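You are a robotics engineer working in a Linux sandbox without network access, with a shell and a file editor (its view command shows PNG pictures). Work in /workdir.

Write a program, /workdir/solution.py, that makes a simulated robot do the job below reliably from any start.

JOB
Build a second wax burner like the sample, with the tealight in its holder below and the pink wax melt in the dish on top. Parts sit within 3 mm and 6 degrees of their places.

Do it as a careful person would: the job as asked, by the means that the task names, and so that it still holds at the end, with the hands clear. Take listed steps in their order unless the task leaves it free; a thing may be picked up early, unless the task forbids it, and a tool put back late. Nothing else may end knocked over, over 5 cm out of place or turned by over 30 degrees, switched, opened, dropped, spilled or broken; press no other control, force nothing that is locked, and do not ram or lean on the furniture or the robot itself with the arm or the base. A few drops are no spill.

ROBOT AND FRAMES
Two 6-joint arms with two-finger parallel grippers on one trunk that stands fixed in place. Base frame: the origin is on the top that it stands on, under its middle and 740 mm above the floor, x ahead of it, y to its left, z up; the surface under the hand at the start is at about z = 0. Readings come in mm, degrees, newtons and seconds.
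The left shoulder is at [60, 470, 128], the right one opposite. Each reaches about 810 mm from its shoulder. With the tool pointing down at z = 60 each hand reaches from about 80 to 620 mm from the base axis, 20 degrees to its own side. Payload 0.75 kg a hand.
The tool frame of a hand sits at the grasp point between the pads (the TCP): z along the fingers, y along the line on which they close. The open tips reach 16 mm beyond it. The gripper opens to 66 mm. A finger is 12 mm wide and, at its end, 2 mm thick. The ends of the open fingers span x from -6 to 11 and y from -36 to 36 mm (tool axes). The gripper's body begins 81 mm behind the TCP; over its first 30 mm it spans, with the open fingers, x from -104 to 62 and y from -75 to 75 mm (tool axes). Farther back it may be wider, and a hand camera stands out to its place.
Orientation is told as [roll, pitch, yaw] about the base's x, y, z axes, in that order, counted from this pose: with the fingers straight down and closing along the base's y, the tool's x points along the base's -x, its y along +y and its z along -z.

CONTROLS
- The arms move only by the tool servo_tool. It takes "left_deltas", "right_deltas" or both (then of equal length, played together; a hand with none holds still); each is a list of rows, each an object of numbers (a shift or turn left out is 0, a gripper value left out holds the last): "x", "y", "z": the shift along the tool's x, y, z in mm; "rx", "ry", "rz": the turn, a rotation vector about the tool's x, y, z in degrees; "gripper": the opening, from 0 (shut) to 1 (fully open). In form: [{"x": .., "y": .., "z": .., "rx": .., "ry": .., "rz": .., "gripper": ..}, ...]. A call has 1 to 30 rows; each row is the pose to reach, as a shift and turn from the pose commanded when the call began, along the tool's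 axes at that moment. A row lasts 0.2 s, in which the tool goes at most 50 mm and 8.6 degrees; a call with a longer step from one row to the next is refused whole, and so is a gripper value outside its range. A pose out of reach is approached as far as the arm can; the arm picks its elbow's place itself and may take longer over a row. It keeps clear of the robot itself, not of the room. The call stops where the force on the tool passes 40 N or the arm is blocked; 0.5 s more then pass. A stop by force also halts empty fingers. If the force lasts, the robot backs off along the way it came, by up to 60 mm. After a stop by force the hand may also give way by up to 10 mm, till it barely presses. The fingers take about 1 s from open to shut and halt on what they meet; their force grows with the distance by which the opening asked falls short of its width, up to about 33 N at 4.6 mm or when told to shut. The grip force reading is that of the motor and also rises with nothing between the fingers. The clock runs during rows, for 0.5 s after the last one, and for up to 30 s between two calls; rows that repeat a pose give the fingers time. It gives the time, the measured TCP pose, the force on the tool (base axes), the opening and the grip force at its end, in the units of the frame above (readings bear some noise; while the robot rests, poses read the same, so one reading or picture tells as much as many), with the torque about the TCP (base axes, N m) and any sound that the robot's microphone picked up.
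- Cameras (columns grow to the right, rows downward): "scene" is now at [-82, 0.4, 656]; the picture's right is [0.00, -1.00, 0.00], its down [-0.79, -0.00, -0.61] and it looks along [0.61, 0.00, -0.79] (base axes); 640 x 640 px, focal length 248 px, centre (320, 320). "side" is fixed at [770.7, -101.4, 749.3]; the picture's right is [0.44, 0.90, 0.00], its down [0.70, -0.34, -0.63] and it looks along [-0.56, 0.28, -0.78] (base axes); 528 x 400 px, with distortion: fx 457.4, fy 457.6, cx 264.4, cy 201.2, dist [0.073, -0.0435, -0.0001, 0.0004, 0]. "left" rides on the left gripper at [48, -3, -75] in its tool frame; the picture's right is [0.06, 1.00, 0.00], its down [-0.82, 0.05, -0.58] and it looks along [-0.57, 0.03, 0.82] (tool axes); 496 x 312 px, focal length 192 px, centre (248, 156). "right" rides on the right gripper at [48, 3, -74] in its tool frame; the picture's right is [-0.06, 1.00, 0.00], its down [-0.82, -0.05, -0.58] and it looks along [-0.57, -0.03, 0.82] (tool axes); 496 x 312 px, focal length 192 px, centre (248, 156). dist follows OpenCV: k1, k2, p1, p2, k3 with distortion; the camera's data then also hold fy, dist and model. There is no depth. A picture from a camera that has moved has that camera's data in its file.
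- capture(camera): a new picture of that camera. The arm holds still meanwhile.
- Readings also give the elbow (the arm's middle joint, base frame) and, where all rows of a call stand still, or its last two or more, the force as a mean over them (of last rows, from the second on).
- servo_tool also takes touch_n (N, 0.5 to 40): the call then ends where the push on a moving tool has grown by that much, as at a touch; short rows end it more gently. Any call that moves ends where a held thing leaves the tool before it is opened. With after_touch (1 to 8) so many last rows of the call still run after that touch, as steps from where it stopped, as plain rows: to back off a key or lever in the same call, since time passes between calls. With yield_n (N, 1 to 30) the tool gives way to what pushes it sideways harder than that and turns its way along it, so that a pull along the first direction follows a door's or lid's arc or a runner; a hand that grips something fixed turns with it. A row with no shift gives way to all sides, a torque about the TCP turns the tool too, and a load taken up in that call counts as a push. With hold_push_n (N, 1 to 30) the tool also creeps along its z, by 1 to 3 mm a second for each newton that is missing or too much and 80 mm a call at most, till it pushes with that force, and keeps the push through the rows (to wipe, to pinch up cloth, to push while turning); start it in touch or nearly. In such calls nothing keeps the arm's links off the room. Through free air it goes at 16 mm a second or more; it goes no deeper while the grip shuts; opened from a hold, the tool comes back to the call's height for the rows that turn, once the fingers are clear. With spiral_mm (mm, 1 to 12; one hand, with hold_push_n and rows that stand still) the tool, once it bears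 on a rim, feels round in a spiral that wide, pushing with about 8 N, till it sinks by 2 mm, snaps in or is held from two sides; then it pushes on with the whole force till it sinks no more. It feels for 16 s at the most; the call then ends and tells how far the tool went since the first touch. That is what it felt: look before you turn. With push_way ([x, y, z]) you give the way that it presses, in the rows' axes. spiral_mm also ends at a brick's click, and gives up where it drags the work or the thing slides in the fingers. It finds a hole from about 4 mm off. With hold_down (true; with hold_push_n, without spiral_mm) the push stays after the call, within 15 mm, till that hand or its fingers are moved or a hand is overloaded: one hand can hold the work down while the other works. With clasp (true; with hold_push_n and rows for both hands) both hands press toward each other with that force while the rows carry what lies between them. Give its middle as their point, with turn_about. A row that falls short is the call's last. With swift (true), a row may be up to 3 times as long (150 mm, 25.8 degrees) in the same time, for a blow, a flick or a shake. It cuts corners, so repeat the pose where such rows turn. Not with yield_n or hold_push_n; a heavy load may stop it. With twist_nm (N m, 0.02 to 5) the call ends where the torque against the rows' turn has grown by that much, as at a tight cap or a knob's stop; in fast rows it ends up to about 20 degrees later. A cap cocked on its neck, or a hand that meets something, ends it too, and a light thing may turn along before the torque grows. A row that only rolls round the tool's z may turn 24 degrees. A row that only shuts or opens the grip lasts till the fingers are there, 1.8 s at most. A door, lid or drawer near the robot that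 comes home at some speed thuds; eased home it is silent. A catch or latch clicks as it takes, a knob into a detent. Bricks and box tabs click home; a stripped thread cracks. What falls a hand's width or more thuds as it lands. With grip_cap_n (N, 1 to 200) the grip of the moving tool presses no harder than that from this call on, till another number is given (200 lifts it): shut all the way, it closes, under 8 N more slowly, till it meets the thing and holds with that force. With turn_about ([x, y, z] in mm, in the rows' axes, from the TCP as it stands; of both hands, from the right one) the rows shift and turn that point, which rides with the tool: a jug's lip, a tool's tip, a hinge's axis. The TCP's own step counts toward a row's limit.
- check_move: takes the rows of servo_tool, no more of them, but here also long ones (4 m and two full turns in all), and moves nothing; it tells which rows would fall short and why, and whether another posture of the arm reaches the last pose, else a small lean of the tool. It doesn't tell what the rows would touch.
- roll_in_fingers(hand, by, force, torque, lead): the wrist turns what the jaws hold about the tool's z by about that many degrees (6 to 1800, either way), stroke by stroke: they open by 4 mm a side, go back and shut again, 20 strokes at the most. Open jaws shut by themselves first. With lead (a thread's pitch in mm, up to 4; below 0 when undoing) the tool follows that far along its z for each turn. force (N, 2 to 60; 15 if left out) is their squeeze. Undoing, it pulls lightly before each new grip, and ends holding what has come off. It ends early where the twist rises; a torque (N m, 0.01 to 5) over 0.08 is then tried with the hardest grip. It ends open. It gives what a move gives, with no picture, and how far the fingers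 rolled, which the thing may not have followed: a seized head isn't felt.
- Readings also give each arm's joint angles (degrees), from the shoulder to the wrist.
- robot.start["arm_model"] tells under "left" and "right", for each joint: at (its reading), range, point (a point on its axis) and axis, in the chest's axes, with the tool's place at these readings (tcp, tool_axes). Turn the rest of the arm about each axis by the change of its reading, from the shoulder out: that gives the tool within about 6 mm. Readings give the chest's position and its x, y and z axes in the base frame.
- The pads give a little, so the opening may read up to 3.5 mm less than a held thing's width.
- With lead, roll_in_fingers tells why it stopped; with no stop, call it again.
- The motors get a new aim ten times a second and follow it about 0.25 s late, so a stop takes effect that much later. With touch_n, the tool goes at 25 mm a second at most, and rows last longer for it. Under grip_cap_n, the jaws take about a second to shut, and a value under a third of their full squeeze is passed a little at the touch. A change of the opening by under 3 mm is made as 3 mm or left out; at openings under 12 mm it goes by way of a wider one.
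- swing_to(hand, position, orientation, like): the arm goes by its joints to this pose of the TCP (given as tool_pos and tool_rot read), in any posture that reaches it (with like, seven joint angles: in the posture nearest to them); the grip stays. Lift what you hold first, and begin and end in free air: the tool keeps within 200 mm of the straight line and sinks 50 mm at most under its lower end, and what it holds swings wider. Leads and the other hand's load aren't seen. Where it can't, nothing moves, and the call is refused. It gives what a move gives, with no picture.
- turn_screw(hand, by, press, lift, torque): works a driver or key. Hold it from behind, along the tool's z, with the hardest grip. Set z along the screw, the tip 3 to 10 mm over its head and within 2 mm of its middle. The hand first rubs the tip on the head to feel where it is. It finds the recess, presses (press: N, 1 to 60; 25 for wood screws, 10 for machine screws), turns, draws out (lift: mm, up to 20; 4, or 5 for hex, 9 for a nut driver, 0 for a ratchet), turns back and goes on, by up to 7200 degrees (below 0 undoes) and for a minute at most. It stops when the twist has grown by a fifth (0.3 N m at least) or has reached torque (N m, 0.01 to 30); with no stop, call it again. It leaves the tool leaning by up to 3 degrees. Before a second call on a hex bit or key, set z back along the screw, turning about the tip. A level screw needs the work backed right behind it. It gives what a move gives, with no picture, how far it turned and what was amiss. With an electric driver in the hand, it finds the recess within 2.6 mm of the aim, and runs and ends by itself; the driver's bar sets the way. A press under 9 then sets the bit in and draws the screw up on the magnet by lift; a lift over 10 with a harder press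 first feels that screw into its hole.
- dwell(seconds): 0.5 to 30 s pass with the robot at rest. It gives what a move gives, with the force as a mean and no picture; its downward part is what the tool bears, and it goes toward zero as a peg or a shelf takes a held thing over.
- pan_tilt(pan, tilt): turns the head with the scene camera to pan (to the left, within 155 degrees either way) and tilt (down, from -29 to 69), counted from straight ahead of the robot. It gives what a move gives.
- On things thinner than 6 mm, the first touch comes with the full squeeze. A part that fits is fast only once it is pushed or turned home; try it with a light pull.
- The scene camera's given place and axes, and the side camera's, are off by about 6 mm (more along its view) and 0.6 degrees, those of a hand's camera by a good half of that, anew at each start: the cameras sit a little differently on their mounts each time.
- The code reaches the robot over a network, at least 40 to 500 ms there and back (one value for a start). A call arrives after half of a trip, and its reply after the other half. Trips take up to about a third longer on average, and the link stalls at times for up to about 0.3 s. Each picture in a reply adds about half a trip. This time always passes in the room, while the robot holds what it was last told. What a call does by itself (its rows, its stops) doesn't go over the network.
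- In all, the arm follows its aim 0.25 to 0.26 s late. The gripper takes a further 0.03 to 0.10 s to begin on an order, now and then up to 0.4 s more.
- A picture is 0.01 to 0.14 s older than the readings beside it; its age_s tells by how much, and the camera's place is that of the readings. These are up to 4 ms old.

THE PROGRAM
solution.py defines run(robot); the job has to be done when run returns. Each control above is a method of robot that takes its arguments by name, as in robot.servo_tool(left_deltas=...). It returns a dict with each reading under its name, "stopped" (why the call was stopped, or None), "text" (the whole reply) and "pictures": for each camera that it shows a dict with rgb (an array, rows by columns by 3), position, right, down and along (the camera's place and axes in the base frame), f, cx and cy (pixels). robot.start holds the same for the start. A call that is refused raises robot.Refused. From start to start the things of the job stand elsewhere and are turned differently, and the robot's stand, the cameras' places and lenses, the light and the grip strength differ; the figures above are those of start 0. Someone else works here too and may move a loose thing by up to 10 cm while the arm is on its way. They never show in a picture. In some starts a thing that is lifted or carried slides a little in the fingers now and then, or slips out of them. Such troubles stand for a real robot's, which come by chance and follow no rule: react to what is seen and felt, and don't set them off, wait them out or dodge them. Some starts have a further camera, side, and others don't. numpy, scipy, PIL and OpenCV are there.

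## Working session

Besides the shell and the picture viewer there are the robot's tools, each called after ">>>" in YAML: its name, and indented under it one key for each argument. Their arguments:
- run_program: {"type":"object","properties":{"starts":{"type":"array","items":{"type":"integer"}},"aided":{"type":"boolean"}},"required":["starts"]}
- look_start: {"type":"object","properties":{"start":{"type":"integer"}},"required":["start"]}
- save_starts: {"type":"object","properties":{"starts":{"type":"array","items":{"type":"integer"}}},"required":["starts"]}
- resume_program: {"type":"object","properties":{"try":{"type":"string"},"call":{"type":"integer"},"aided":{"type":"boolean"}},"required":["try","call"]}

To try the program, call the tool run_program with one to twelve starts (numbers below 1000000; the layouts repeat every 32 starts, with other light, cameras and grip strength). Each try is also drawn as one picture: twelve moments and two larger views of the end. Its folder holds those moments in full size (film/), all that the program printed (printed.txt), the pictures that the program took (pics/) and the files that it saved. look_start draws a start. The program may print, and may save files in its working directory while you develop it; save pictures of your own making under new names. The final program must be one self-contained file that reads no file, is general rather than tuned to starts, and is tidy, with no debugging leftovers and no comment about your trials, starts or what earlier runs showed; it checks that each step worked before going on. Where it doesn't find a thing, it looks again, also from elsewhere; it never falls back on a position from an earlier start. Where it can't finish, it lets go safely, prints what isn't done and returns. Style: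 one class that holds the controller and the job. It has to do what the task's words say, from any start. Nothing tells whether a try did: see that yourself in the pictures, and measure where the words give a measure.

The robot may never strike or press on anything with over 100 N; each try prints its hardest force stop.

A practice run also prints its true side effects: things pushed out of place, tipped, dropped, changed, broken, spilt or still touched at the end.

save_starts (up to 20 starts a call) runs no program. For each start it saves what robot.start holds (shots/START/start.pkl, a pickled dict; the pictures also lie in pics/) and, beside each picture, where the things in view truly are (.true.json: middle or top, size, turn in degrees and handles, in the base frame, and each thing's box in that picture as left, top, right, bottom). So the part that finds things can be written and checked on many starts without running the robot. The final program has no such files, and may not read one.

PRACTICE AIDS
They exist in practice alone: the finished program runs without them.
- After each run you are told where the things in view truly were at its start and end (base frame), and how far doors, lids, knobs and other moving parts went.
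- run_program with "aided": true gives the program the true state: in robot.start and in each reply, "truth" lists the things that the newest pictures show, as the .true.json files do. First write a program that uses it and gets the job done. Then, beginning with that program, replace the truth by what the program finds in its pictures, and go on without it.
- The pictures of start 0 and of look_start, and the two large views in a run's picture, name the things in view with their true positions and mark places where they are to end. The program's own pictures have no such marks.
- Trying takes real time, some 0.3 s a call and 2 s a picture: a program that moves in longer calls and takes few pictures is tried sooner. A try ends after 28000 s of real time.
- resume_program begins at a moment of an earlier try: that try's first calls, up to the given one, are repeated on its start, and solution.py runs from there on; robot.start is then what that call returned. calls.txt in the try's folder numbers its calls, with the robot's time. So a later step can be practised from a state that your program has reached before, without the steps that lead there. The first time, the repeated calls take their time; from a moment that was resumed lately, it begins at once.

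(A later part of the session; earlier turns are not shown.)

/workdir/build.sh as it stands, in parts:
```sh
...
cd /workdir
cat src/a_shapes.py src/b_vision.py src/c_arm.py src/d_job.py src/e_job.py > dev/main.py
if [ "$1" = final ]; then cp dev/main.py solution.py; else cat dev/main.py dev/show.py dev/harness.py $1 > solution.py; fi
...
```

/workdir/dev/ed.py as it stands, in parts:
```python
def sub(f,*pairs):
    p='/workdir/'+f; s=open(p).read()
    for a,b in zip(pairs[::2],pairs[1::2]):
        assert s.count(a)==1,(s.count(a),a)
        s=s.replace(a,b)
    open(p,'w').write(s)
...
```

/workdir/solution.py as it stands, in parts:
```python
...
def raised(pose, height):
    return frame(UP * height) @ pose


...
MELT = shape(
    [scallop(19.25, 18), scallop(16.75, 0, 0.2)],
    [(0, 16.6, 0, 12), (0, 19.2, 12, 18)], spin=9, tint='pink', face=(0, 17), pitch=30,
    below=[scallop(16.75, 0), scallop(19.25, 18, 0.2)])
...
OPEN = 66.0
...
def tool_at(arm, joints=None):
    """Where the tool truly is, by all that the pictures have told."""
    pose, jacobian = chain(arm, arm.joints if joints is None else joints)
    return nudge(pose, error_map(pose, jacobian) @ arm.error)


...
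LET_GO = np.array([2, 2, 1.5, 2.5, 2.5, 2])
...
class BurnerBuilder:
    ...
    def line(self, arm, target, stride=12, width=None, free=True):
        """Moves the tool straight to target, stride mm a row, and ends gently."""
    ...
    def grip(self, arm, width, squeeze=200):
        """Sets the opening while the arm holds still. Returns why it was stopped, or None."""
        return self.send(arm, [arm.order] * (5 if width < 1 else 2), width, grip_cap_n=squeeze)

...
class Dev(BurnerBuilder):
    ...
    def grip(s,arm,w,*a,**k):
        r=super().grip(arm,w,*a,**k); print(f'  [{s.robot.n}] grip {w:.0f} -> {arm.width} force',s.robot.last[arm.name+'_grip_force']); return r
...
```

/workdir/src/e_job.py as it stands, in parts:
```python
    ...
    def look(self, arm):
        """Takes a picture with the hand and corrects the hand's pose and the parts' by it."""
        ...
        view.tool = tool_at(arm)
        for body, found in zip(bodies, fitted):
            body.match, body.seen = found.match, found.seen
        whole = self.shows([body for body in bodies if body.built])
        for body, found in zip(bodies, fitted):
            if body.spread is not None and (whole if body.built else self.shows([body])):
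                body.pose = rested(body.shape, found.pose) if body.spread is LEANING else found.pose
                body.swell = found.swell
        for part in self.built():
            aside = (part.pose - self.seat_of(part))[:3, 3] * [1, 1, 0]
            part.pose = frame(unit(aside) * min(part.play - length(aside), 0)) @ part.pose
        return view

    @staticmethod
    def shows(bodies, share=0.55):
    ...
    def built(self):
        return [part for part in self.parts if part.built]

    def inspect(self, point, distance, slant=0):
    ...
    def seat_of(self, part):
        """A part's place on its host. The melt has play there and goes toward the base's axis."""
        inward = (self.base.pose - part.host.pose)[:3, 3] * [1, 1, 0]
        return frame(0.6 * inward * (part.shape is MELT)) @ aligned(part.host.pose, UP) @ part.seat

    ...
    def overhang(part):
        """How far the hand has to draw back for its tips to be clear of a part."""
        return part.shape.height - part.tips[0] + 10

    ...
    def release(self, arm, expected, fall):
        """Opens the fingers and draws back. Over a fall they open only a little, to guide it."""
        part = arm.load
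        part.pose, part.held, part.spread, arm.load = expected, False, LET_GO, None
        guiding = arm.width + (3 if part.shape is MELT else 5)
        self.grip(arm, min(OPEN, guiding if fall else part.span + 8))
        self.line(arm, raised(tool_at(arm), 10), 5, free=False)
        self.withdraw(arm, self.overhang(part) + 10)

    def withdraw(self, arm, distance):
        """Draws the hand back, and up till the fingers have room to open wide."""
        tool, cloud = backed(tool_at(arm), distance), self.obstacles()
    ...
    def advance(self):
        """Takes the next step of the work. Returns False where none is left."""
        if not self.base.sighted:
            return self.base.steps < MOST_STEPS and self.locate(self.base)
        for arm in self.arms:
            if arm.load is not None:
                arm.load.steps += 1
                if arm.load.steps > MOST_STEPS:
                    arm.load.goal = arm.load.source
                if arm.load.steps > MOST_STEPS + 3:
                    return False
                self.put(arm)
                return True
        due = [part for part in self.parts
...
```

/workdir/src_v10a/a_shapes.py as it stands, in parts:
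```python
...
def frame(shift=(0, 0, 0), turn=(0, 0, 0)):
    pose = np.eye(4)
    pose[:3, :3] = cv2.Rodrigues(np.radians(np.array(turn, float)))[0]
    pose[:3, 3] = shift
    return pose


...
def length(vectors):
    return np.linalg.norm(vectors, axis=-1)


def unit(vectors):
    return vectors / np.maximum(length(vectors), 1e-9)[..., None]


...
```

```bash
cd /workdir && cat > /tmp/e.py <<'EOF'
import sys; sys.path.insert(0,'dev')
from ed import sub
sub('src/e_job.py',
'''        for part in self.built():
            aside = (part.pose - self.seat_of(part))[:3, 3] * [1, 1, 0]
            part.pose = frame(unit(aside) * min(part.play - length(aside), 0)) @ part.pose
        return view
''',
'''        for part in self.built():
            if part.pose is not None:
                aside = (part.pose - self.seat_of(part))[:3, 3] * [1, 1, 0]
                part.pose = frame(unit(aside) * min(part.play - length(aside), 0)) @ part.pose
        return view
''',
'''        return [part for part in self.parts if part.built]
''',
'''        return [part for part in self.parts if part.built and part.host.built]
''',
'''        """Takes the next step of the work. Returns False where none is left."""
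''',
'''        """Takes the next step of the work. Returns False where none is left."""
        for part in self.parts:
            if part.built and not part.host.built:
                part.built = part.sighted = False
''')
EOF
python /tmp/e.py && grep -n "def unit" -A4 src/a_shapes.py && ./build.sh dev/x6.py && cat dev/x6.py && python -c "import solution"
```

```text
60:def unit(vectors):
61-    return vectors / np.maximum(length(vectors), 1e-9)[..., None]
62-
63-
64-def angle_between(a, b):
2074 solution.py

_Dev=Dev
class Dev(_Dev):
    def __init__(s,robot):
        super().__init__(robot); s.rng=np.random.default_rng(); s.watch=None
        s.victims={k:1 for k in s.rng.choice(VICTIMS,NV,replace=False)}
    def travel(s,arm,target,*a,**k):
        p=arm.load
        if p is not None and s.victims.get(p.name) and p.goal is None:
            s.victims[p.name]=0; r=s.rng.uniform(8,40); t=(tool_at(arm)-target)[:3,3]*[1,1,0]; t=carry(frame(turn=(0,0,s.rng.normal(0,25))),unit(t))
            t2=frame(r*t)@target
            super().travel(arm,t2 if solve(arm,t2) is not None else target,*a,**k)
            print(f'Trouble: INJECT {p.name} r={r:.0f}'); s.watch=p
            s.grip(arm,min(OPEN,p.span+7)); s.send(arm,[arm.order]*4); arm.width=0; s.feel_load(arm)
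        super().travel(arm,target,*a,**k)
    def search(s,v,p,*a,**k):
        r=super().search(v,p,*a,**k); t=s.tr(p.name,p.pose[:3,3] if r else None)
        if p is s.watch and r and t is not None: _NOTES.append(f'{tilt_of(p.pose):.0f}/{t[1]}@{t[0][2]:.0f}'); s.watch=None
        return r
VICTIMS=['holder','tealight','dish','melt']; NV=4
MAXCALLS=620
```

>>> run_program:
  starts: [8,16,3,2,12,21]
  aided: true

```text
start 8: the program ran to its end; ended at 635 s after 329 calls; force stops 0; side effects: none; picture: runs/059_start8/film.png
truly, at the start (base frame, mm): burner base middle [387.0, 193.0, 18.0], turned 84.0 degrees; brass leg middle [470.0, 297.0, 65.0], turned 84.0 degrees; brass leg middle [421.0, 302.0, 65.0], turned 84.0 degrees; brass leg middle [371.0, 307.0, 65.0], turned 84.0 degrees; tealight holder middle [480.0, 125.0, 18.0], turned 84.0 degrees; white tealight middle [279.0, -39.0, 16.0], turned -24.0 degrees; burner ring middle [376.0, 51.0, 23.0], turned 84.0 degrees; melt dish middle [521.0, -62.0, 18.0], turned 80.0 degrees; pink wax melt middle [347.0, -101.0, 18.0], turned -172.0 degrees; sample burner middle [407.0, 420.0, 70.0], turned 84.0 degrees; teal kit board middle [425.0, 189.0, 15.0], turned 84.0 degrees
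truly, at the end (base frame, mm): burner base middle [387.0, 192.0, 18.0], turned 84.0 degrees; brass leg middle [412.0, 226.0, 67.0], turned 98.0 degrees; brass leg middle [405.0, 154.0, 67.0], turned 69.0 degrees; brass leg middle [346.0, 196.0, 67.0], turned 54.0 degrees; tealight holder middle [387.0, 193.0, 31.0], turned 85.0 degrees; white tealight middle [388.0, 193.0, 38.0], turned 24.0 degrees; burner ring middle [388.0, 192.0, 112.0], turned 84.0 degrees; melt dish middle [387.0, 192.0, 118.0], turned -160.0 degrees; pink wax melt middle [387.0, 192.0, 118.0], turned -96.0 degrees; sample burner middle [407.0, 420.0, 70.0], turned 84.0 degrees; purple t-shirt middle [334.0, -502.0, 33.0], its own corners (two of the hem, then the upper outer ends) [[361.0, -458.0, 35.0], [370.0, -481.0, 1.0], [328.0, -542.0, 1.0], [310.0, -385.0, 11.0]], the middle of its top edge [272.0, -495.0, 2.0], 18% lying open; teal kit board middle [425.0, 189.0, 15.0], turned 84.0 degrees; red tape gun middle [196.0, 729.0, 29.0], turned 100.0 degrees
[25]INJECT holder r=25 | [29]holder slipped | 0/0@36 | [67]INJECT tealight r=37 | [71]tealight slipped | 0/22@44 | [76]tealight lies otherwise | [236]INJECT dish r=37 | [240]dish slipped | 0/0@130 | [302]INJECT melt r=18 | [306]melt slipped | 0/0@140 | [329]The burner is built. calls 329 time 634.5 cpu 81

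start 16: the program ran to its end; ended at 527 s after 307 calls; force stops 0; side effects: none; picture: runs/059_start16/film.png
truly, at the start (base frame, mm): burner base middle [358.0, 233.0, 18.0], turned 95.0 degrees; brass leg middle [420.0, 351.0, 65.0], turned 95.0 degrees; brass leg middle [370.0, 347.0, 65.0], turned 95.0 degrees; brass leg middle [320.0, 342.0, 65.0], turned 95.0 degrees; tealight holder middle [481.0, 361.0, 18.0], turned -146.0 degrees; white tealight middle [425.0, -124.0, 12.0], turned -137.0 degrees; burner ring middle [374.0, 92.0, 23.0], turned 95.0 degrees; melt dish middle [271.0, -123.0, 13.0], turned 167.0 degrees; pink wax melt middle [495.0, -14.0, 18.0], turned 13.0 degrees; purple t-shirt middle [335.0, -502.0, 33.0], its own corners (two of the hem, then the upper outer ends) [[361.0, -458.0, 35.0], [370.0, -481.0, 1.0], [328.0, -542.0, 1.0], [310.0, -385.0, 11.0]], the middle of its top edge [272.0, -495.0, 2.0], 18% lying open; sample burner middle [334.0, 460.0, 70.0], turned 95.0 degrees; teal kit board middle [396.0, 237.0, 15.0], turned 95.0 degrees
truly, at the end (base frame, mm): burner base middle [358.0, 233.0, 18.0], turned 95.0 degrees; brass leg middle [376.0, 271.0, 67.0], turned 65.0 degrees; brass leg middle [382.0, 199.0, 67.0], turned 80.0 degrees; brass leg middle [316.0, 229.0, 67.0], turned 66.0 degrees; tealight holder middle [358.0, 233.0, 31.0], turned -157.0 degrees; white tealight middle [358.0, 234.0, 38.0], turned -90.0 degrees; burner ring middle [358.0, 233.0, 112.0], turned 95.0 degrees; melt dish middle [358.0, 233.0, 118.0], turned 68.0 degrees; pink wax melt middle [357.0, 234.0, 118.0], turned 95.0 degrees; sample burner middle [334.0, 460.0, 70.0], turned 95.0 degrees; purple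 t-shirt middle [335.0, -502.0, 33.0], its own corners (two of the hem, then the upper outer ends) [[361.0, -458.0, 35.0], [370.0, -481.0, 1.0], [328.0, -542.0, 1.0], [310.0, -385.0, 11.0]], the middle of its top edge [272.0, -495.0, 2.0], 18% lying open; teal kit board middle [396.0, 237.0, 15.0], turned 95.0 degrees; red tape gun middle [196.0, 729.0, 29.0], turned 100.0 degrees
[23]INJECT holder r=39 | [27]holder slipped | 0/0@36 | [76]INJECT tealight r=22 | [80]tealight slipped | 0/0@51 | [213]INJECT dish r=10 | [217]dish slipped | 35/34@124 | [280]INJECT melt r=21 | [284]melt slipped | 0/0@140 | [307]The burner is built. calls 307 time 526.9 cpu 73

start 3: the program ran to its end; ended at 610 s after 311 calls; force stops 0; side effects: none; picture: runs/059_start3/film.png
truly, at the start (base frame, mm): burner base middle [348.0, 211.0, 18.0], turned 85.0 degrees; brass leg middle [431.0, 316.0, 65.0], turned 85.0 degrees; brass leg middle [382.0, 321.0, 65.0], turned 85.0 degrees; brass leg middle [332.0, 325.0, 65.0], turned 85.0 degrees; tealight holder middle [443.0, 144.0, 18.0], turned 85.0 degrees; white tealight middle [449.0, -94.0, 21.0], turned 57.0 degrees; burner ring middle [338.0, 70.0, 23.0], turned 85.0 degrees; melt dish middle [286.0, -65.0, 22.0], turned 119.0 degrees; pink wax melt middle [481.0, 34.0, 16.0], turned -135.0 degrees; purple t-shirt middle [335.0, -502.0, 33.0], its own corners (two of the hem, then the upper outer ends) [[361.0, -458.0, 35.0], [370.0, -481.0, 1.0], [328.0, -542.0, 1.0], [310.0, -385.0, 11.0]], the middle of its top edge [272.0, -495.0, 2.0], 18% lying open; sample burner middle [368.0, 439.0, 70.0], turned 85.0 degrees; teal kit board middle [386.0, 208.0, 15.0], turned 85.0 degrees; red tape gun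 middle [196.0, 729.0, 29.0], turned 100.0 degrees
truly, at the end (base frame, mm): burner base middle [349.0, 211.0, 18.0], turned 85.0 degrees; brass leg middle [373.0, 245.0, 67.0], turned 39.0 degrees; brass leg middle [367.0, 173.0, 67.0], turned 70.0 degrees; brass leg middle [307.0, 215.0, 67.0], turned 55.0 degrees; tealight holder middle [349.0, 211.0, 31.0], turned 79.0 degrees; white tealight middle [349.0, 211.0, 38.0], turned -38.0 degrees; burner ring middle [349.0, 211.0, 112.0], turned 85.0 degrees; melt dish middle [348.0, 212.0, 118.0], turned -170.0 degrees; pink wax melt middle [348.0, 211.0, 118.0], turned -65.0 degrees; sample burner middle [368.0, 439.0, 70.0], turned 85.0 degrees; purple t-shirt middle [335.0, -502.0, 33.0], its own corners (two of the hem, then the upper outer ends) [[361.0, -458.0, 35.0], [370.0, -481.0, 1.0], [328.0, -542.0, 1.0], [310.0, -385.0, 11.0]], the middle of its top edge [272.0, -495.0, 2.0], 18% lying open; teal kit board middle [386.0, 208.0, 15.0], turned 85.0 degrees; red tape gun middle [196.0, 729.0, 29.0], turned 100.0 degrees
[25]INJECT holder r=22 | [29]holder slipped | 0/0@36 | [67]INJECT tealight r=19 | [71]tealight slipped | 0/21@43 | [80]tealight lies otherwise | [217]INJECT dish r=33 | [221]dish slipped | 3/2@131 | [282]INJECT melt r=21 | [286]melt slipped | 0/0@140 | [311]The burner is built. calls 311 time 609.4 cpu 76

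start 2: the program ran to its end; ended at 837 s after 358 calls; force stops 0; side effects: none; picture: runs/059_start2/film.png
truly, at the start (base frame, mm): burner base middle [347.0, 170.0, 18.0], turned 90.0 degrees; brass leg middle [420.0, 282.0, 65.0], turned 90.0 degrees; brass leg middle [370.0, 282.0, 65.0], turned 90.0 degrees; brass leg middle [320.0, 282.0, 65.0], turned 90.0 degrees; tealight holder middle [447.0, 112.0, 18.0], turned 90.0 degrees; white tealight middle [509.0, -67.0, 16.0], turned 90.0 degrees; burner ring middle [350.0, 28.0, 23.0], turned 90.0 degrees; melt dish middle [312.0, -139.0, 20.0], turned -135.0 degrees; pink wax melt middle [427.0, -139.0, 15.0], turned -87.0 degrees; sample burner middle [345.0, 398.0, 70.0], turned 90.0 degrees; teal kit board middle [385.0, 170.0, 15.0], turned 90.0 degrees
truly, at the end (base frame, mm): burner base middle [348.0, 170.0, 18.0], turned 90.0 degrees; brass leg middle [369.0, 206.0, 67.0], turned 60.0 degrees; brass leg middle [368.0, 134.0, 67.0], turned 75.0 degrees; brass leg middle [306.0, 171.0, 67.0], turned 76.0 degrees; tealight holder middle [348.0, 170.0, 31.0], turned 91.0 degrees; white tealight middle [348.0, 170.0, 38.0], turned 148.0 degrees; burner ring middle [348.0, 170.0, 112.0], turned 89.0 degrees; melt dish middle [348.0, 170.0, 118.0], turned -60.0 degrees; pink wax melt middle [45.0, 49.0, 18.0], turned -97.0 degrees; sample burner middle [345.0, 398.0, 70.0], turned 90.0 degrees; purple t-shirt middle [334.0, -502.0, 33.0], its own corners (two of the hem, then the upper outer ends) [[361.0, -458.0, 35.0], [370.0, -481.0, 1.0], [328.0, -542.0, 1.0], [310.0, -385.0, 11.0]], the middle of its top edge [272.0, -495.0, 2.0], 18% lying open; red tape gun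 middle [196.0, 729.0, 29.0], turned 100.0 degrees; teal kit board middle [385.0, 170.0, 15.0], turned 90.0 degrees
[23]INJECT holder r=37 | [27]holder slipped | 0/0@36 | [71]INJECT tealight r=22 | [75]tealight slipped | 37/37@47 | [186]ring slipped | [249]INJECT dish r=38 | [253]dish slipped | 0/0@130 | [313]INJECT melt r=37 | [317]melt slipped | 180/82@18 | [324]melt is not where it was | [328]melt is not where it was | [335]melt is not where it was | [356]melt is not where it was | [358]Not done: melt calls 358 time 836.5 cpu 204

start 12: the program ran to its end; ended at 1019 s after 386 calls; force stops 0; side effects: none; picture: runs/059_start12/film.png
truly, at the start (base frame, mm): burner base middle [378.0, 189.0, 18.0], turned 89.0 degrees; brass leg middle [453.0, 300.0, 65.0], turned 89.0 degrees; brass leg middle [403.0, 300.0, 65.0], turned 89.0 degrees; brass leg middle [353.0, 301.0, 65.0], turned 89.0 degrees; tealight holder middle [477.0, 129.0, 18.0], turned 89.0 degrees; white tealight middle [446.0, -126.0, 17.0], turned 147.0 degrees; burner ring middle [379.0, 47.0, 23.0], turned 89.0 degrees; melt dish middle [493.0, -31.0, 22.0], turned -158.0 degrees; pink wax melt middle [248.0, 3.0, 9.0], turned 6.0 degrees; sample burner middle [380.0, 417.0, 70.0], turned 89.0 degrees; teal kit board middle [416.0, 188.0, 15.0], turned 89.0 degrees
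truly, at the end (base frame, mm): burner base middle [378.0, 189.0, 18.0], turned 89.0 degrees; brass leg middle [400.0, 225.0, 67.0], turned 44.0 degrees; brass leg middle [399.0, 152.0, 67.0], turned 73.0 degrees; brass leg middle [337.0, 190.0, 67.0], turned 75.0 degrees; tealight holder middle [378.0, 189.0, 31.0], turned 75.0 degrees; white tealight middle [378.0, 189.0, 38.0], turned -99.0 degrees; burner ring middle [379.0, 189.0, 112.0], turned 89.0 degrees; melt dish middle [379.0, 190.0, 118.0], turned -57.0 degrees; pink wax melt middle [378.0, 190.0, 118.0], turned 119.0 degrees; sample burner middle [380.0, 417.0, 70.0], turned 89.0 degrees; purple t-shirt middle [334.0, -502.0, 33.0], its own corners (two of the hem, then the upper outer ends) [[361.0, -458.0, 35.0], [370.0, -481.0, 1.0], [328.0, -542.0, 1.0], [310.0, -385.0, 11.0]], the middle of its top edge [272.0, -495.0, 2.0], 18% lying open; teal kit board middle [416.0, 188.0, 15.0], turned 89.0 degrees; red tape gun middle [196.0, 729.0, 29.0], turned 100.0 degrees
[23]INJECT holder r=32 | [27]holder slipped | 0/0@36 | [98]INJECT tealight r=16 | [102]tealight slipped | 0/0@51 | [235]INJECT dish r=17 | [239]dish slipped | 44/42@125 | [276]INJECT melt r=21 | [280]melt slipped | 100/85@135 | [285]melt lies otherwise | [291]melt lies otherwise | [294]melt lies otherwise | [301]melt lies otherwise | [310]melt lies otherwise | [315]melt lies otherwise | [386]The burner is built. calls 386 time 1018.8 cpu 329

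start 21: the program ran to its end; ended at 758 s after 379 calls; force stops 0; side effects: none; picture: runs/059_start21/film.png
truly, at the start (base frame, mm): burner base middle [352.0, 182.0, 18.0], turned 89.0 degrees; brass leg middle [426.0, 293.0, 65.0], turned 89.0 degrees; brass leg middle [376.0, 293.0, 65.0], turned 89.0 degrees; brass leg middle [326.0, 294.0, 65.0], turned 89.0 degrees; tealight holder middle [505.0, 14.0, 15.0], turned 71.0 degrees; white tealight middle [513.0, 305.0, 16.0], turned 43.0 degrees; burner ring middle [353.0, 40.0, 23.0], turned 89.0 degrees; melt dish middle [366.0, -129.0, 20.0], turned -2.0 degrees; pink wax melt middle [457.0, -148.0, 9.0], turned -148.0 degrees; sample burner middle [352.0, 410.0, 70.0], turned 89.0 degrees; teal kit board middle [390.0, 181.0, 15.0], turned 89.0 degrees
truly, at the end (base frame, mm): burner base middle [352.0, 181.0, 18.0], turned 89.0 degrees; brass leg middle [374.0, 217.0, 67.0], turned 59.0 degrees; brass leg middle [373.0, 145.0, 67.0], turned 74.0 degrees; brass leg middle [310.0, 182.0, 67.0], turned 75.0 degrees; tealight holder middle [352.0, 181.0, 31.0], turned 100.0 degrees; white tealight middle [353.0, 180.0, 45.0], turned 64.0 degrees; burner ring middle [352.0, 182.0, 112.0], turned 89.0 degrees; melt dish middle [352.0, 182.0, 118.0], turned 59.0 degrees; pink wax melt middle [352.0, 182.0, 118.0], turned -31.0 degrees; sample burner middle [352.0, 410.0, 70.0], turned 89.0 degrees; purple t-shirt middle [334.0, -502.0, 33.0], its own corners (two of the hem, then the upper outer ends) [[361.0, -458.0, 35.0], [370.0, -481.0, 1.0], [328.0, -542.0, 1.0], [310.0, -385.0, 11.0]], the middle of its top edge [272.0, -495.0, 2.0], 18% lying open; teal kit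 board middle [390.0, 181.0, 15.0], turned 89.0 degrees; red tape gun middle [196.0, 729.0, 29.0], turned 100.0 degrees
[33]INJECT holder r=13 | [37]holder slipped | 0/10@35 | [75]INJECT tealight r=26 | [79]tealight slipped | 38/36@47 | [109]left arm does not reach | [259]INJECT dish r=38 | [263]dish slipped | 2/0@130 | [326]INJECT melt r=10 | [330]melt slipped | 81/82@127 | [379]The burner is built. calls 379 time 757.3 cpu 74
```

```bash
cd /workdir && cat dev/l.sh; W=200 dev/l.sh 059_start21 75 125
```

```text
#!/bin/bash
# l.sh run from to [pattern to drop]
d=$(ls -d /workdir/runs/$1 2>/dev/null || ls -d /workdir/runs/$1*|head -1)
awk -v a=$2 -v b=$3 '{ if (match($0,/^ +\[[0-9]+\]/)) {s=substr($0,RSTART,RLENGTH); gsub(/[^0-9]/,"",s); n=s+0} if(n>=a&&n<=b) print }' $d/log.txt | grep -vE "${4:-^zzz}" | sed -E 's/ err \[[^]]*\]//; s/ seat miss \[[^]]*\]//; s/ yaw [-0-9.]+//g; s/ +/ /g; s/\[ /[/g; s/ \]/]/g; s/-0\. /0 /g; s/ 0\. / 0 /g; s/line<//; s/pass_over<//' | cut -c1-${W:-200}
 [75] travel n=15 miss [2.3 0.7 1.1 -0.5 -0.3 -0.1] F [-0.5 -0.2 -0.3] w 37.1
Trouble: INJECT tealight r=26
 [76] grip 45 -> 45.1 force 0.0
 [78] withdraw n=4 miss [-0.8 -1. 0.3 0 0.1 0.1] F [1.3 -0.7 -0.7] w 45.1
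 [79] grip 66 -> 66.0 force 0.1
Trouble: the tealight slipped out of the fingers
== tealight find 79 160.1
 [80] travel n=5 miss [0.1 1.6 -0.1 -0.1 0.3 -0.4] F [-0.2 -0.3 0.1] w 66.0
 [81] look left inspect tool [14.9 17.3 200.5] w 66.0 corr [-0.1 0.5 0.4 -0.1 0.2 -0.] hits 724/755 base:0.93/138 holder:0.88/110 leg 2:0.95/96 leg 3:0.99/97 ring:1.00/87
 search tealight True [13.2 15.4 37.1] ax(19.2,-30.9) 0.98/84 TRUE [16.8 10.3 47.] tilt 36
 plan tealight left cost 21 q [31.7 31.8 81.6 17.9 87.3 -88.5] lean -12 spot None 0.5s
== tealight pick 81 162.7
 [82] travel n=20 miss [-0.7 -1.3 -1.8 0.3 -0.1 0.3] F [1.4 -1. -1.] w 58.0
 [83] look left pick tool [20.8 -13.3 94.7] w 58.0 corr [-0.7 1.5 0.3 0.5 0.1 -0.] hits 479/517 base:0.79/140 holder:1.00/67 tealight:0.98/60 ring:0.96/173
 tealight at [12.8 15.9 38.] ax(20.2,-30.7) TRUE-est [0.1 0.3 -0.] tilt 36 base [-0.1 -0.2 -0.]
 [84] settle n=3 miss [0.2 -2.1 0.8 -0.3 0.3 0.1] F [3.2 -1.7 -0.7] w 58.0
 [85] settle n=2 miss [0.9 0.6 -0.2 0.3 0.1 -0.] F [-0.3 0.2 -1.2] w 58.0
 [86] look left pick tool [19.7 -2.3 75.3] w 58.0 corr [-0.4 0.2 -0.2 0.1 0 -0.] hits 415/451 base:0.77/126 holder:1.00/57 tealight:1.00/60 ring:0.95/148
 tealight at [12.8 15.8 38.6] ax(19.4,-32.2) TRUE-est [0.2 0.7 -0.5] tilt 36 base [0.2 -0.1 -0.]
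 [87] settle n=3 miss [-0.6 0.3 0.7 -0.1 0.2 -0.2] F [-0.5 -0.1 -0.2] w 58.0
 [88] look left pick tool [14.9 5. 60.4] w 58.0 corr [-0.4 0.3 -0.5 0 0.1 0.] hits 367/402 base:0.74/112 holder:1.00/36 tealight:0.95/60 ring:0.98/143
 tealight at [12.7 16.1 38.7] ax(19.4,-33.0) TRUE-est [0.3 0.4 -0.5] tilt 36 base [0.5 -0.3 -0.]
 [89] grip 0 -> 37.1 force 16.2
 [90] pick n=7 miss [0. 0.2 1.4 0 -0.1 0.] F [0.5 -0.5 -2.5] w 37.1
 [91] look left check_load tool [15.3 4.6 96.8] w 37.1 corr [0.5 -0.5 0.8 -0.1 0.1 0.] hits 271/293 base:0.86/90 holder:0.92/24 tealight:0.89/56 ring:0.99/80
 tealight held [-1.1 -0.3 -24.8] ax(-12.4,1.1) at [12.6 16.1 74.9] ax(19.4,-33.2) TRUE-est [0.4 0.5 -0.7] tilt 36 base [0.3 -0.1 -0.]
== tealight put 91 186.0
 [92] travel n=19 miss [-0.6 0.4 -0.8 -0.2 -0.2 -0.1] F [1.6 -1.3 0.2] w 37.1
 [93] look left check_load tool [-5.3 33.2 80.7] w 37.1 corr [0.4 -1. 0.3 -0.4 -0.1 -0.1] hits 390/407 base:0.91/116 holder:1.00/32 tealight:0.89/57 leg 3:1.00/28
 tealight held [-1.6 -0.2 -24.6] ax(-13.4,0.5) at [-0.2 37.7 57.] ax(0.0,1.7) TRUE-est [-0.5 -0.1 -1.5] tilt 5 base [-0.3 0 -0.]
 [94] settle n=3 miss [0.6 0.5 1.8 0 -0.1 -0.] F [-0.5 0.2 -0.3] w 37.1
 [95] settle n=2 miss [-0.2 0.6 -1.7 0.2 0 0.] F [2.1 -1.9 0.6] w 37.1
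 [96] settle n=2 miss [0.3 0.5 0.2 0.1 -0.1 -0.] F [0.2 -0.8 -0.4] w 37.1
 [97] look left check_load tool [-4.8 33.4 67.6] w 37.1 corr [0 0.1 -0.2 0 0 -0.] hits 316/334 base:0.92/108 holder:1.00/26 tealight:0.84/55 leg 3:1.00/19
 tealight held [-1.6 -0.3 -24.6] ax(-13.3,0.4) at [0.3 38.8 44.] ax(-0.3,-0.2) TRUE-est [0.1 0.3 -1.5] tilt 5 base [-0.2 0 -0.]
 [98] settle n=4 miss [1.7 -0.9 -0.1 0.3 0 0.1] F [1.4 -1.1 -1.] w 37.1
 [99] settle n=2 miss [-1.5 0.2 0.2 -0.1 0.1 0.] F [1.2 -3. 0.] w 37.1
 [100] settle n=2 miss [-0.5 -0.2 -0.1 -0.1 0.2 0.1] F [2.2 -3.2 -0.4] w 37.1
 [101] look left check_load tool [-6.5 31.6 67.] w 37.1 corr [0.1 0.3 -0.1 -0.1 -0.1 -0.1] hits 285/304 base:0.90/112 tealight:0.85/55 leg 2:1.00/20 leg 3:1.00/22
 tealight held [-0.3 -0.2 -24.] ax(-23.5,0.1) at [0.1 38.5 45.1] ax(0.3,0.4) TRUE-est [-0.9 -0.6 -1.6] tilt 13 base [-0.4 0.1 -0.]
 [102] settle n=6 miss [-0.7 -0.4 -1.2 0 0 -0.2] F [0.7 -1. -0.3] w 37.1
 [103] settle n=2 miss [-0.4 -0.8 -1.2 0 0. -0.] F [2.2 -2.2 -0.4] w 37.1
 [104] settle n=2 miss [-0.1 -0.4 -0.5 0.1 0.1 0.] F [3.9 -4.1 0.4] w 37.1
 [105] look left check_load tool [-8.6 28.2 62.7] w 37.1 corr [0.2 0 0 0 0 -0.1] hits 314/341 base:0.78/105 holder:1.00/34 tealight:0.94/53 leg 2:0.97/34 leg 3:1.00/28
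 tealight held [3.1 -0.2 -22.9] ax(-40.1,0.8) at [0.6 37.2 43.4] ax(-0.9,-0.7) TRUE-est [-1. -0.1 0.1] tilt 31 base [-0.7 -0.2 -0.]
 [106] put n=4 miss [0.2 0.4 1.1 0.2 -0.2 -0.1] F [5.5 -5.2 -1.3] w 37.1
 [107] look left check_load tool [-7.9 29.2 56.] w 37.1 corr [0.2 -0.2 0.5 0.1 0 0.1] hits 293/319 base:0.76/102 holder:1.00/36 tealight:0.98/53 leg 2:1.00/29 leg 3:1.00/24
 tealight held [3.1 -0.2 -22.8] ax(-40.4,0.9) at [0.9 38. 36.6] ax(0.1,-0.1) TRUE-est [-0.6 0 -0.1] tilt 30 base [-0.8 -0.1 -0.]
 [108] grip 42 -> 42.0 force 0.0
 [109] release n=4 miss [0.9 0.3 1.1 0.1 -0.1 0.] F [-1. -0.3 -1.6] w 42.0
Trouble: the left arm does not reach
 plan tealight False spot None 5.6s
 plan leg 1 left cost 14 q [35.2 -1.4 115.6 -3.3 66.5 5.5] lean 0 spot None 0.4s
== leg 1 pick 109 218.0
 [110] travel n=10 miss [2.7 3.1 2.5 -0.5 0.5 0.2] F [0.8 0.5 1.2] w 33.0
 [111] look left pick tool [111.5 65.7 195.6] w 33.0 corr [-0.5 0.2 -1.1 0 0.1 0.] hits 664/667 base:1.00/89 leg 1:1.00/97 leg 2:0.99/89 leg 3:1.00/25
 leg 1 at [112. 65.2 14.] ax(0.0,0.2) TRUE-est [-0.2 0.6 -0.5] tilt 0 base [0.3 -0.4 -0.]
 [112] settle n=4 miss [-1.5 0.5 -2.9 0.5 -0.2 0.] F [1.9 -1.1 0.5] w 33.0
 [113] settle n=2 miss [-1.3 0.5 0.7 -0.1 0.2 0.] F [0.6 -0.6 0.6] w 33.0
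 [114] settle n=2 miss [0. 0.1 -1.4 0.1 0 0.] F [2. -1.5 0.2] w 33.0
 [115] look left pick tool [110.1 62.7 163.6] w 33.0 corr [-0.2 0 0 0 0 0.] hits 543/546 base:0.99/69 leg 1:0.99/94 leg 2:1.00/74 leg 3:0.95/20
 leg 1 at [112. 65.3 14.] ax(0.0,0.2) TRUE-est [-0.2 0.5 -0.5] tilt 0 base [0.4 -0.5 -0.]
 [116] settle n=6 miss [-0.1 -0.3 -0.9 0.2 -0.1 0.1] F [1.3 -0.6 -0.7] w 33.0
 [117] look left pick tool [110.2 62.6 107.9] w 33.0 corr [-0.1 0.3 -0.2 -0.2 0 0.] hits 338/369 base:1.00/45 leg 1:0.89/96 leg 2:0.84/57
 leg 1 at [112. 65.4 14.] ax(-0.1,0.2) TRUE-est [-0.1 0.4 -0.5] tilt 0 base [0.5 -0.6 -0.]
 [118] grip 0 -> 11.9 force 28.2
 [119] pick n=12 miss [0.5 1.4 0.8 0 0.1 0.] F [0.3 -0.5 -3.8] w 11.9
 [120] look left check_load tool [111. 63.8 172.2] w 11.9 corr [0.3 -0.2 0.3 0.1 0 -0.] hits 466/475 base:1.00/66 holder:1.00/23 tealight:1.00/18 leg 1:0.89/82
 leg 1 held [-2.5 -0.2 -95.] ax(-0.8,0.1) at [112.1 65.9 77.2] ax(0.5,0.8) TRUE-est [-0.7 0.3 0.3] tilt 1 base [0.3 -0.4 -0.]
== leg 1 put 120 243.8
 [121] travel n=7 miss [1.2 2.3 -2. 0.2 -0.7 -0.3] F [-1.3 0.1 -0.3] w 11.9
 [122] look left check_load tool [-2.2 79.9 173.6] w 11.9 corr [0 0 0.7 0 0 0.1] hits 607/640 base:0.99/96 holder:0.98/51 tealight:0.88/32 leg 1:0.94/83 leg 2:0.88/98 leg 3:0.91/98
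 leg 1 held [-3.1 0.3 -94.2] ax(-0.4,-0.2) at [2.3 83. 79.5] ax(-1.2,-0.2) TRUE-est [-0.7 -0.8 -1.] tilt 1 base [0.1 -0.3 -0.]
 [123] settle n=6 miss [-0.7 -2.6 -1. 0 0. 0.2] F [2.6 -2. -0.7] w 11.9
 [124] settle n=2 miss [-0.3 -1.5 2.1 -0.1 0.1 0.1] F [0.3 0.3 -0.8] w 11.9
 [125] settle n=2 miss [0.1 -1. 1. -0.1 0.1 -0.] F [0.8 -0.8 -1.5] w 11.9
```

```bash
cd /workdir && W=200 dev/l.sh 059_start12 276 386 | cut -c1-180 | head -120
```

```text
 [276] travel n=16 miss [-3.8 1.6 0.6 -0.2 0.6 -0.6] F [2.3 -2.3 -0.2] w 38.0
Trouble: INJECT melt r=21
 [277] grip 45 -> 44.9 force 0.0
 [279] withdraw n=4 miss [-0.4 0.3 3.1 0 0.4 -0.1] F [1. -1.5 1.6] w 44.9
 [280] grip 66 -> 65.9 force 0.1
Trouble: the melt slipped out of the fingers
== melt find 280 554.7
 [281] travel n=2 miss [2.5 -0.7 0.4 0.2 -0.2 0.2] F [-2.9 2.5 -1.2] w 65.9
 [282] look left inspect tool [-10.1 56.5 199.7] w 65.9 corr [1. 0.1 -0.9 -0.2 0.1 -0.] hits 668/689 base:1.00/16 leg 1:1.00/16 leg 2:1.00/16 leg 3:1.00/16 ring:0.86/133 dish:0.97/
 search melt True [-39.7 82.7 128.7] ax(42.1,-46.3) 0.96/100 TRUE [-33.3 74.4 135.] tilt 85
 plan melt left cost 51 q [44.5 14.3 87. 8.3 78.3 -8.3] lean 90 spot [0. 200. 11.7] 3.8s
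== melt pick 282 556.7
 [283] travel n=6 miss [-0.7 0.4 1.4 0.1 -0.1 0.] F [-0.1 0 -0.4] w 38.0
 [284] look left pick tool [-30.1 66.7 190.] w 38.0 corr [0.1 0.6 -0.5 -0.1 -0.1 -0.] hits 527/566 leg 1:0.94/16 leg 3:0.81/16 ring:1.00/94 dish:0.98/86 melt:0.53/68
 melt at [-39.7 82.7 128.7] ax(42.1,-46.3) TRUE-est [0.4 -1.8 7.8] tilt 85 base [-1.1 -0.2 -0.]
 search melt True [-25.6 69.5 126.5] ax(-44.1,45.6) 1.00/100 TRUE [-33.3 74.4 135.] tilt 85
 [285] pick n=2 miss [0.3 0.5 0.1 0 -0.1 0.] F [-0.6 1.9 -1.1] w 38.0
Trouble: the melt lies otherwise than was thought
 plan melt left cost 37 q [47.1 25.7 70.2 2.9 97.9 -3.] lean -90 spot [-40. 240. 11.7] 2.9s
== melt pick 285 603.2
 [286] travel n=5 miss [0.1 0 0.1 -0.1 0.2 -0.1] F [-1.5 2.5 -1.7] w 38.0
 [287] look left pick tool [-43.2 58. 189.6] w 38.0 corr [-0.1 -0.2 0.2 0 0 0.] hits 523/556 leg 1:1.00/16 leg 3:0.88/16 ring:0.98/96 dish:0.99/89 melt:0.60/67
 melt at [-25.8 70.4 126.5] ax(-42.7,46.8) TRUE-est [-1.4 -2.6 7.7] tilt 85 base [-1.3 -0.2 -0.]
 search melt True [-25.1 68.3 127.3] ax(-44.7,45.3) 0.93/100 TRUE [-33.3 74.4 135.] tilt 85
 [288] settle n=4 miss [-0.1 -0.9 -3.3 0 -0.1 0.] F [0.3 -0.9 -0.3] w 38.0
 [289] settle n=2 miss [-0.7 -1. -0.5 0 0 0.] F [2.7 -2.7 0.7] w 38.0
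 [290] look left pick tool [-38.5 68. 168.5] w 38.0 corr [0. 0.2 0.1 0.2 0 -0.] hits 525/569 leg 1:1.00/16 ring:0.96/93 dish:0.94/79 melt:0.68/100
 melt at [-24. 71.9 127.3] ax(-43.6,46.1) TRUE-est [-3.1 -4. 7.1] tilt 85 base [-1.1 0 -0.]
 search melt True [-25.5 69.8 126.5] ax(-44.3,45.4) 1.00/100 TRUE [-33.3 74.4 135.] tilt 85
 [291] pick n=4 miss [0.3 1.8 2.8 0.3 0.1 -0.2] F [-3.5 3.6 -1.9] w 38.0
Trouble: the melt lies otherwise than was thought
 plan melt left cost 36 q [47.2 10.4 91.5 2.8 72.6 -3.] lean -90 spot [-40. 240. 11.7] 2.8s
== melt pick 291 636.2
 [292] travel n=6 miss [-1.4 -0.2 -0.7 -0.2 -0.1 -0.1] F [0.2 -1. -0.2] w 38.0
 [293] look left pick tool [-29.3 73. 192.] w 38.0 corr [0.1 -0.1 -0.1 -0.1 0 -0.] hits 555/596 base:0.88/26 leg 1:0.88/16 leg 3:0.94/16 ring:0.96/98 dish:1.00/90 melt:0.59/68
 melt at [-26.5 70.2 126.5] ax(-42.8,46.6) TRUE-est [-0.7 -2.3 7.5] tilt 85 base [-0.9 0.2 -0.]
 search melt True [-39.8 82.1 128.3] ax(42.5,-46.7) 0.96/100 TRUE [-33.3 74.4 135.] tilt 85
 [294] pick n=2 miss [-0.8 -0.1 0.5 -0.1 0 0.1] F [0.9 -1.6 0.5] w 38.0
Trouble: the melt lies otherwise than was thought
 plan melt left cost 31 q [45.8 13.3 87.6 5.6 77.2 -6.4] lean 90 spot [0. 200. 11.7] 3.2s
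== melt pick 294 663.1
 [295] travel n=2 miss [-0.5 0.8 0.9 0.1 0.2 -0.1] F [0.7 -2.2 0.8] w 38.0
 [296] look left pick tool [-31.1 68.6 192.4] w 38.0 corr [-0.1 -0.1 -0.1 -0.1 0 0.] hits 555/581 leg 1:1.00/16 leg 3:0.94/16 ring:0.94/96 dish:0.97/91 melt:0.76/68
 melt at [-41.1 83.2 128.3] ax(40.3,-48.3) TRUE-est [2. -2. 8.1] tilt 85 base [-1. 0.3 -0.]
 [297] settle n=3 miss [1.9 -0.2 1.2 0 0.1 0.1] F [-1.8 1.6 -1.1] w 38.0
 [298] settle n=2 miss [1.8 -0.4 0.5 0.1 -0.1 0.1] F [-1.3 2. -1.4] w 38.0
 [299] settle n=2 miss [-0.2 -0.9 -0.3 0 0. -0.1] F [0.2 0.5 0.5] w 38.0
 [300] look left pick tool [-34.4 67.5 168.8] w 38.0 corr [0.1 -0.2 0.3 0 0 0.] hits 455/494 leg 1:1.00/16 leg 3:0.94/16 ring:0.99/82 dish:0.86/79 melt:0.61/67
 melt at [-42.7 83.2 128.3] ax(41.9,-46.7) TRUE-est [3.4 -2.2 8.1] tilt 85 base [-1. 0.3 -0.]
 search melt True [-25.7 69.3 126.6] ax(-44.5,45.2) 1.00/99 TRUE [-33.3 74.4 135.] tilt 85
 [301] pick n=3 miss [-0.2 0.8 1.2 -0.1 0.1 0.1] F [-0.6 1.1 -0.3] w 38.0
Trouble: the melt lies otherwise than was thought
 plan melt left cost 36 q [47.3 19. 79.4 2.6 87.2 -2.5] lean -90 spot [-40. 240. 11.7] 2.5s
== melt pick 301 695.3
 [302] travel n=3 miss [0. 1.1 -0.3 0.2 -0.1 -0.2] F [-2.2 3.2 -1.9] w 38.0
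 [303] look left pick tool [-37. 66.2 190.6] w 38.0 corr [0.1 0.8 -0.1 -0.1 0 -0.] hits 546/575 leg 1:1.00/16 leg 3:0.94/16 ring:1.00/95 dish:0.98/86 melt:0.62/68
 melt at [-27.3 69.1 126.6] ax(-44.1,45.5) TRUE-est [0.3 -1.1 7.6] tilt 85 base [-0.9 0 -0.]
 search melt True [-26.2 70.3 126.1] ax(-43.4,45.7) 0.98/101 TRUE [-33.3 74.4 135.] tilt 85
 [304] settle n=3 miss [-0.2 -0.1 0.4 0.1 -0.1 0.3] F [-2.4 1.4 -0.6] w 38.0
 [305] look left pick tool [-36.3 65.4 168.7] w 38.0 corr [-0.1 -0.4 0.1 0 -0.1 -0.1] hits 475/526 leg 3:0.88/16 ring:0.98/91 dish:0.85/74 melt:0.48/66
 melt at [-26.2 70.3 126.1] ax(-43.4,45.7) TRUE-est [-0.9 -2.3 7.8] tilt 85 base [-1. 0.1 -0.]
 search melt True [-25.7 70.2 126.3] ax(-44.0,45.4) 0.92/66 TRUE [-33.3 74.4 135.] tilt 85
 [306] settle n=3 miss [-1.5 -1.5 -2.5 0.1 -0.1 -0.2] F [2.1 -1. 0.] w 38.0
 [307] settle n=2 miss [-1.1 -0.9 -1.3 0.1 0 0.] F [1.7 -1.7 1.5] w 38.0
 [308] settle n=2 miss [-0.6 -0.5 -0.2 -0.1 0 0.] F [2. -1.8 0.2] w 38.0
 [309] look left pick tool [-35.8 69.4 152.1] w 38.0 corr [-0.1 -0.2 -0.2 0.1 0 0.1] hits 454/489 leg 1:0.94/16 ring:0.97/87 dish:0.95/65 melt:0.62/65
 melt at [-24.8 72.8 126.3] ax(-40.5,49.0) TRUE-est [-2.7 -5.2 7.8] tilt 85 base [-0.9 0.1 -0.]
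 search melt True [-39.6 83.9 128.9] ax(41.4,-46.6) 0.90/99 TRUE [-33.3 74.4 135.] tilt 85
 [310] pick n=5 miss [1.8 0.7 2.2 0.1 0.3 -0.1] F [-1.3 1.5 -0.1] w 38.0
Trouble: the melt lies otherwise than was thought
 plan melt left cost 51 q [44.8 24.5 73. 7.9 95.3 -8.] lean 90 spot [0. 200. 11.7] 2.7s
== melt pick 310 765.9
 [311] travel n=3 miss [0.1 0.5 1. -0.5 -0.1 0.3] F [-1.3 0.8 -0.6] w 38.0
 [312] look left pick tool [-39.3 57.5 187.] w 38.0 corr [0.1 -0.2 0.3 -0.1 0 -0.1] hits 547/581 leg 1:1.00/16 leg 3:0.94/16 ring:1.00/92 dish:0.97/88 melt:0.72/100
 melt at [-40.7 85.4 128.9] ax(40.7,-44.6) TRUE-est [1.5 -4.6 8.7] tilt 85 base [-1.1 0.5 -0.]
 [313] settle n=4 miss [-0.7 -0.7 -1.6 0 0 -0.2] F [2.2 -2.6 0.3] w 38.0
 [314] look left pick tool [-37.2 61.6 160.4] w 38.0 corr [0.2 -0.2 -0.3 0 -0.1 0.1] hits 429/474 leg 1:0.94/16 leg 3:1.00/16 ring:0.98/87 dish:0.95/73 melt:0.45/66
 melt at [-40.7 85.4 128.9] ax(40.7,-44.6) TRUE-est [1.5 -4.6 8.7] tilt 85 base [-1.2 0.3 -0.]
 search melt True [-25.7 69.5 126.5] ax(-44.3,45.3) 0.96/100 TRUE [-33.3 74.4 135.] tilt 85
 [315] pick n=4 miss [0.4 -0.7 -0.9 0 0 0.] F [0.6 -1.9 0.3] w 38.0
Trouble: the melt lies otherwise than was thought
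 plan melt left cost 39 q [47.1 26.6 69. 3.2 99.3 -2.8] lean -90 spot [-40. 240. 11.7] 2.4s
== melt pick 315 793.6
 [316] travel n=3 miss [0.4 1.6 1.2 -0.1 0.1 -0.3] F [-2.8 3.4 -1.] w 38.0
 [317] look left pick tool [-43.9 59. 189.4] w 38.0 corr [-0.2 0.2 0.1 -0.1 0 -0.] hits 527/555 leg 1:1.00/16 leg 3:0.94/16 ring:0.99/94 dish:0.97/89 melt:0.67/67
 melt at [-25.7 70.3 126.5] ax(-44.1,45.3) TRUE-est [-1.4 -2.3 7.6] tilt 85 base [-1.1 0.3 -0.]
 search melt True [-26.2 69.7 126.] ax(-43.3,45.7) 0.97/100 TRUE [-33.3 74.4 135.] tilt 85
 [318] settle n=3 miss [-0.6 0.1 -1. 0.2 -0.2 0.1] F [0.8 -1.1 1.4] w 38.0
 [319] look left pick tool [-36.7 65.3 167.2] w 38.0 corr [-0.2 0.4 0 0. 0 -0.] hits 468/518 leg 3:0.88/16 ring:0.98/91 dish:0.84/73 melt:0.50/66
 melt at [-26.2 69.7 126.] ax(-43.3,45.7) TRUE-est [-1. -1.7 7.8] tilt 85 base [-0.9 0.2 -0.]
 search melt True [-25.1 69.4 126.9] ax(-45.1,44.8) 1.00/99 TRUE [-33.3 74.4 135.] tilt 85
 [320] settle n=4 miss [-0.9 0.2 0.1 -0.1 0.1 0.3] F [1.5 -1.1 0.8] w 38.0
 [321] look left pick tool [-39.8 66.9 151.3] w 38.0 corr [-0.6 -1. 0 -0.1 0.2 0.1] hits 457/498 leg 1:0.94/16 ring:0.99/86 dish:0.91/66 melt:0.54/65
 melt at [-25.1 69.4 126.9] ax(-45.1,44.8) TRUE-est [-1.8 -1.3 7.8] tilt 85 base [-0.8 0.2 -0.]
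 search melt True [-26. 70.3 126.1] ax(-44.3,44.9) 0.98/100 TRUE [-33.3 74.4 135.] tilt 85
 [322] settle n=3 miss [-1. -0.2 -1. 0 0 -0.1] F [0.4 -0.3 -0.3] w 38.0
 [323] grip 0 -> 17.6 force 5.1
 [324] pick n=9 miss [0.7 -0.1 1.2 -0.2 -0.2 0.3] F [-0.9 -0.6 -2.4] w 17.6
 [325] look left check_load tool [-36.5 68.2 194.] w 17.6 corr [0.6 0.5 0.1 0.2 -0.1 -0.1] hits 531/540 leg 1:1.00/16 leg 3:0.88/16 ring:1.00/79 dish:0.97/79 melt:0.94/62
 melt held [-3.6 9. -20.] ax(0.3,-89.6) at [-25.3 69.6 174.8] ax(-44.6,44.7) TRUE-est [-0.7 -1.5 2.2] tilt 84 base [-1. 0.4 -0.]
== melt put 325 869.9
 [326] travel n=21 miss [2.8 -4. 0 -0.5 -0.2 0.9] F [1.6 -0.1 0.4] w 17.6
 [327] look left check_load tool [-27.6 227.1 58.5] w 17.6 corr [0.2 -1.1 0.4 0.4 0.3 0.1] hits 139/148 base:1.00/28 melt:0.89/62
 melt held [-3.5 9. -20.7] ax(0.4,-89.5) at [-37.7 234.6 39.4] ax(-40.7,-15.7) TRUE-est [1.5 0.1 2.2] tilt 45 base [-0.5 -0.2 -0.]
 [328] settle n=3 miss [0.3 0.4 0 -0.1 0.3 -0.4] F [0.7 -0.6 -1.7] w 17.6
 [329] look left check_load tool [-29.1 233.3 37.5] w 17.6 corr [0.3 0.4 -0.4 -0.1 -0.2 -0.1] hits 91/97 melt:0.92/62
 melt held [-3.8 9.1 -20.2] ax(0.2,-89.7) at [-38.5 241.3 18.8] ax(-41.3,-14.3) TRUE-est [1.3 0.2 1.8] tilt 45 base [-0.5 -0.2 -0.]
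 [330] put n=5 miss [0.9 0.7 0.3 -0.3 0.2 -0.3] F [0.6 0.8 3.1] w 17.6
 [331] look left check_load tool [-29.1 232.9 28.7] w 17.6 corr [0 0 0 0 0 0.] hits 82/91 melt:0.87/62
 melt held [-4.5 9. -20.7] ax(-0.4,-89.4) at [-39.1 241.5 9.9] ax(-41.3,-14.0) TRUE-est [1.9 -1.1 1.7] tilt 45 base [-0.5 -0.2 -0.]
 [332] grip 26 -> 25.6 force 0.1
 [333] release n=4 miss [-1.7 -0.7 3.6 -0.3 0.3 -0.4] F [-0.8 0.9 -1.8] w 25.6
 [334] withdraw n=4 miss [-1.8 -1.4 4.3 -0.4 0.6 0.] F [0.1 1.2 0.5] w 25.6
 [335] grip 66 -> 65.5 force 0.0
 [336] look left judge tool [-13.2 228.5 62.9] w 65.5 corr [-0.5 -0.8 -0.1 0.1 0.1 0.] hits 315/388 base:0.98/48 holder:1.00/17 leg 1:0.94/18 leg 2:1.00/21 melt:0.50/100
 melt at [-40. 240. 11.7] ax(-41.2,-15.0) TRUE-est [-9.2 -1.6 -0.1] tilt 82 base [0 -0.1 -0.]
 search melt True [-47. 238.8 16.] ax(-70.6,-17.3) 1.00/99 TRUE [-55.1 236.1 18.] tilt 82
 judged melt loose
 plan melt left cost 3 q [78.6 23.9 99.8 -13.4 73.4 11.3] lean 65 spot [-120. 140. 11.7] 4.4s
== melt pick 336 891.4
```

```bash
cd /workdir && cat > /tmp/e.py <<'EOF'
import sys; sys.path.insert(0,'dev')
from ed import sub
sub('src/e_job.py',
'''        """Opens the fingers and draws back. Over a fall they open only a little, to guide it."""
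        part = arm.load
        part.pose, part.held, part.spread, arm.load = expected, False, LET_GO, None
        guiding = arm.width + (3 if part.shape is MELT else 5)
        self.grip(arm, min(OPEN, guiding if fall else part.span + 8))
        self.line(arm, raised(tool_at(arm), 10), 5, free=False)
        self.withdraw(arm, self.overhang(part) + 10)
''',
'''        """Opens the fingers and draws back. Over a fall they open only a little, to guide it.
        If the hand does not get clear as planned, the part needs a new look."""
        part, arm.load = arm.load, None
        part.pose, part.held, part.spread, part.sighted = expected, False, LET_GO, False
        guiding = arm.width + (3 if part.shape is MELT else 5)
        self.grip(arm, min(OPEN, guiding if fall else part.span + 8))
        self.line(arm, raised(tool_at(arm), 10), 5, free=False)
        self.withdraw(arm, self.overhang(part) + 10)
        part.sighted = True
''')
EOF
python /tmp/e.py && cp -r src src_v10b && ./build.sh final && awk 'length>100' solution.py; python dev/unused.py; grep -nE "open\(|pickle|truth" solution.py; wc solution.py
```

```text
1959 solution.py
unused fn __init__
kw once indexing
kw once grip_cap_n
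kw once borderValue
kw once touch_n
kw once rcond
 1959 12198 97413 solution.py
```

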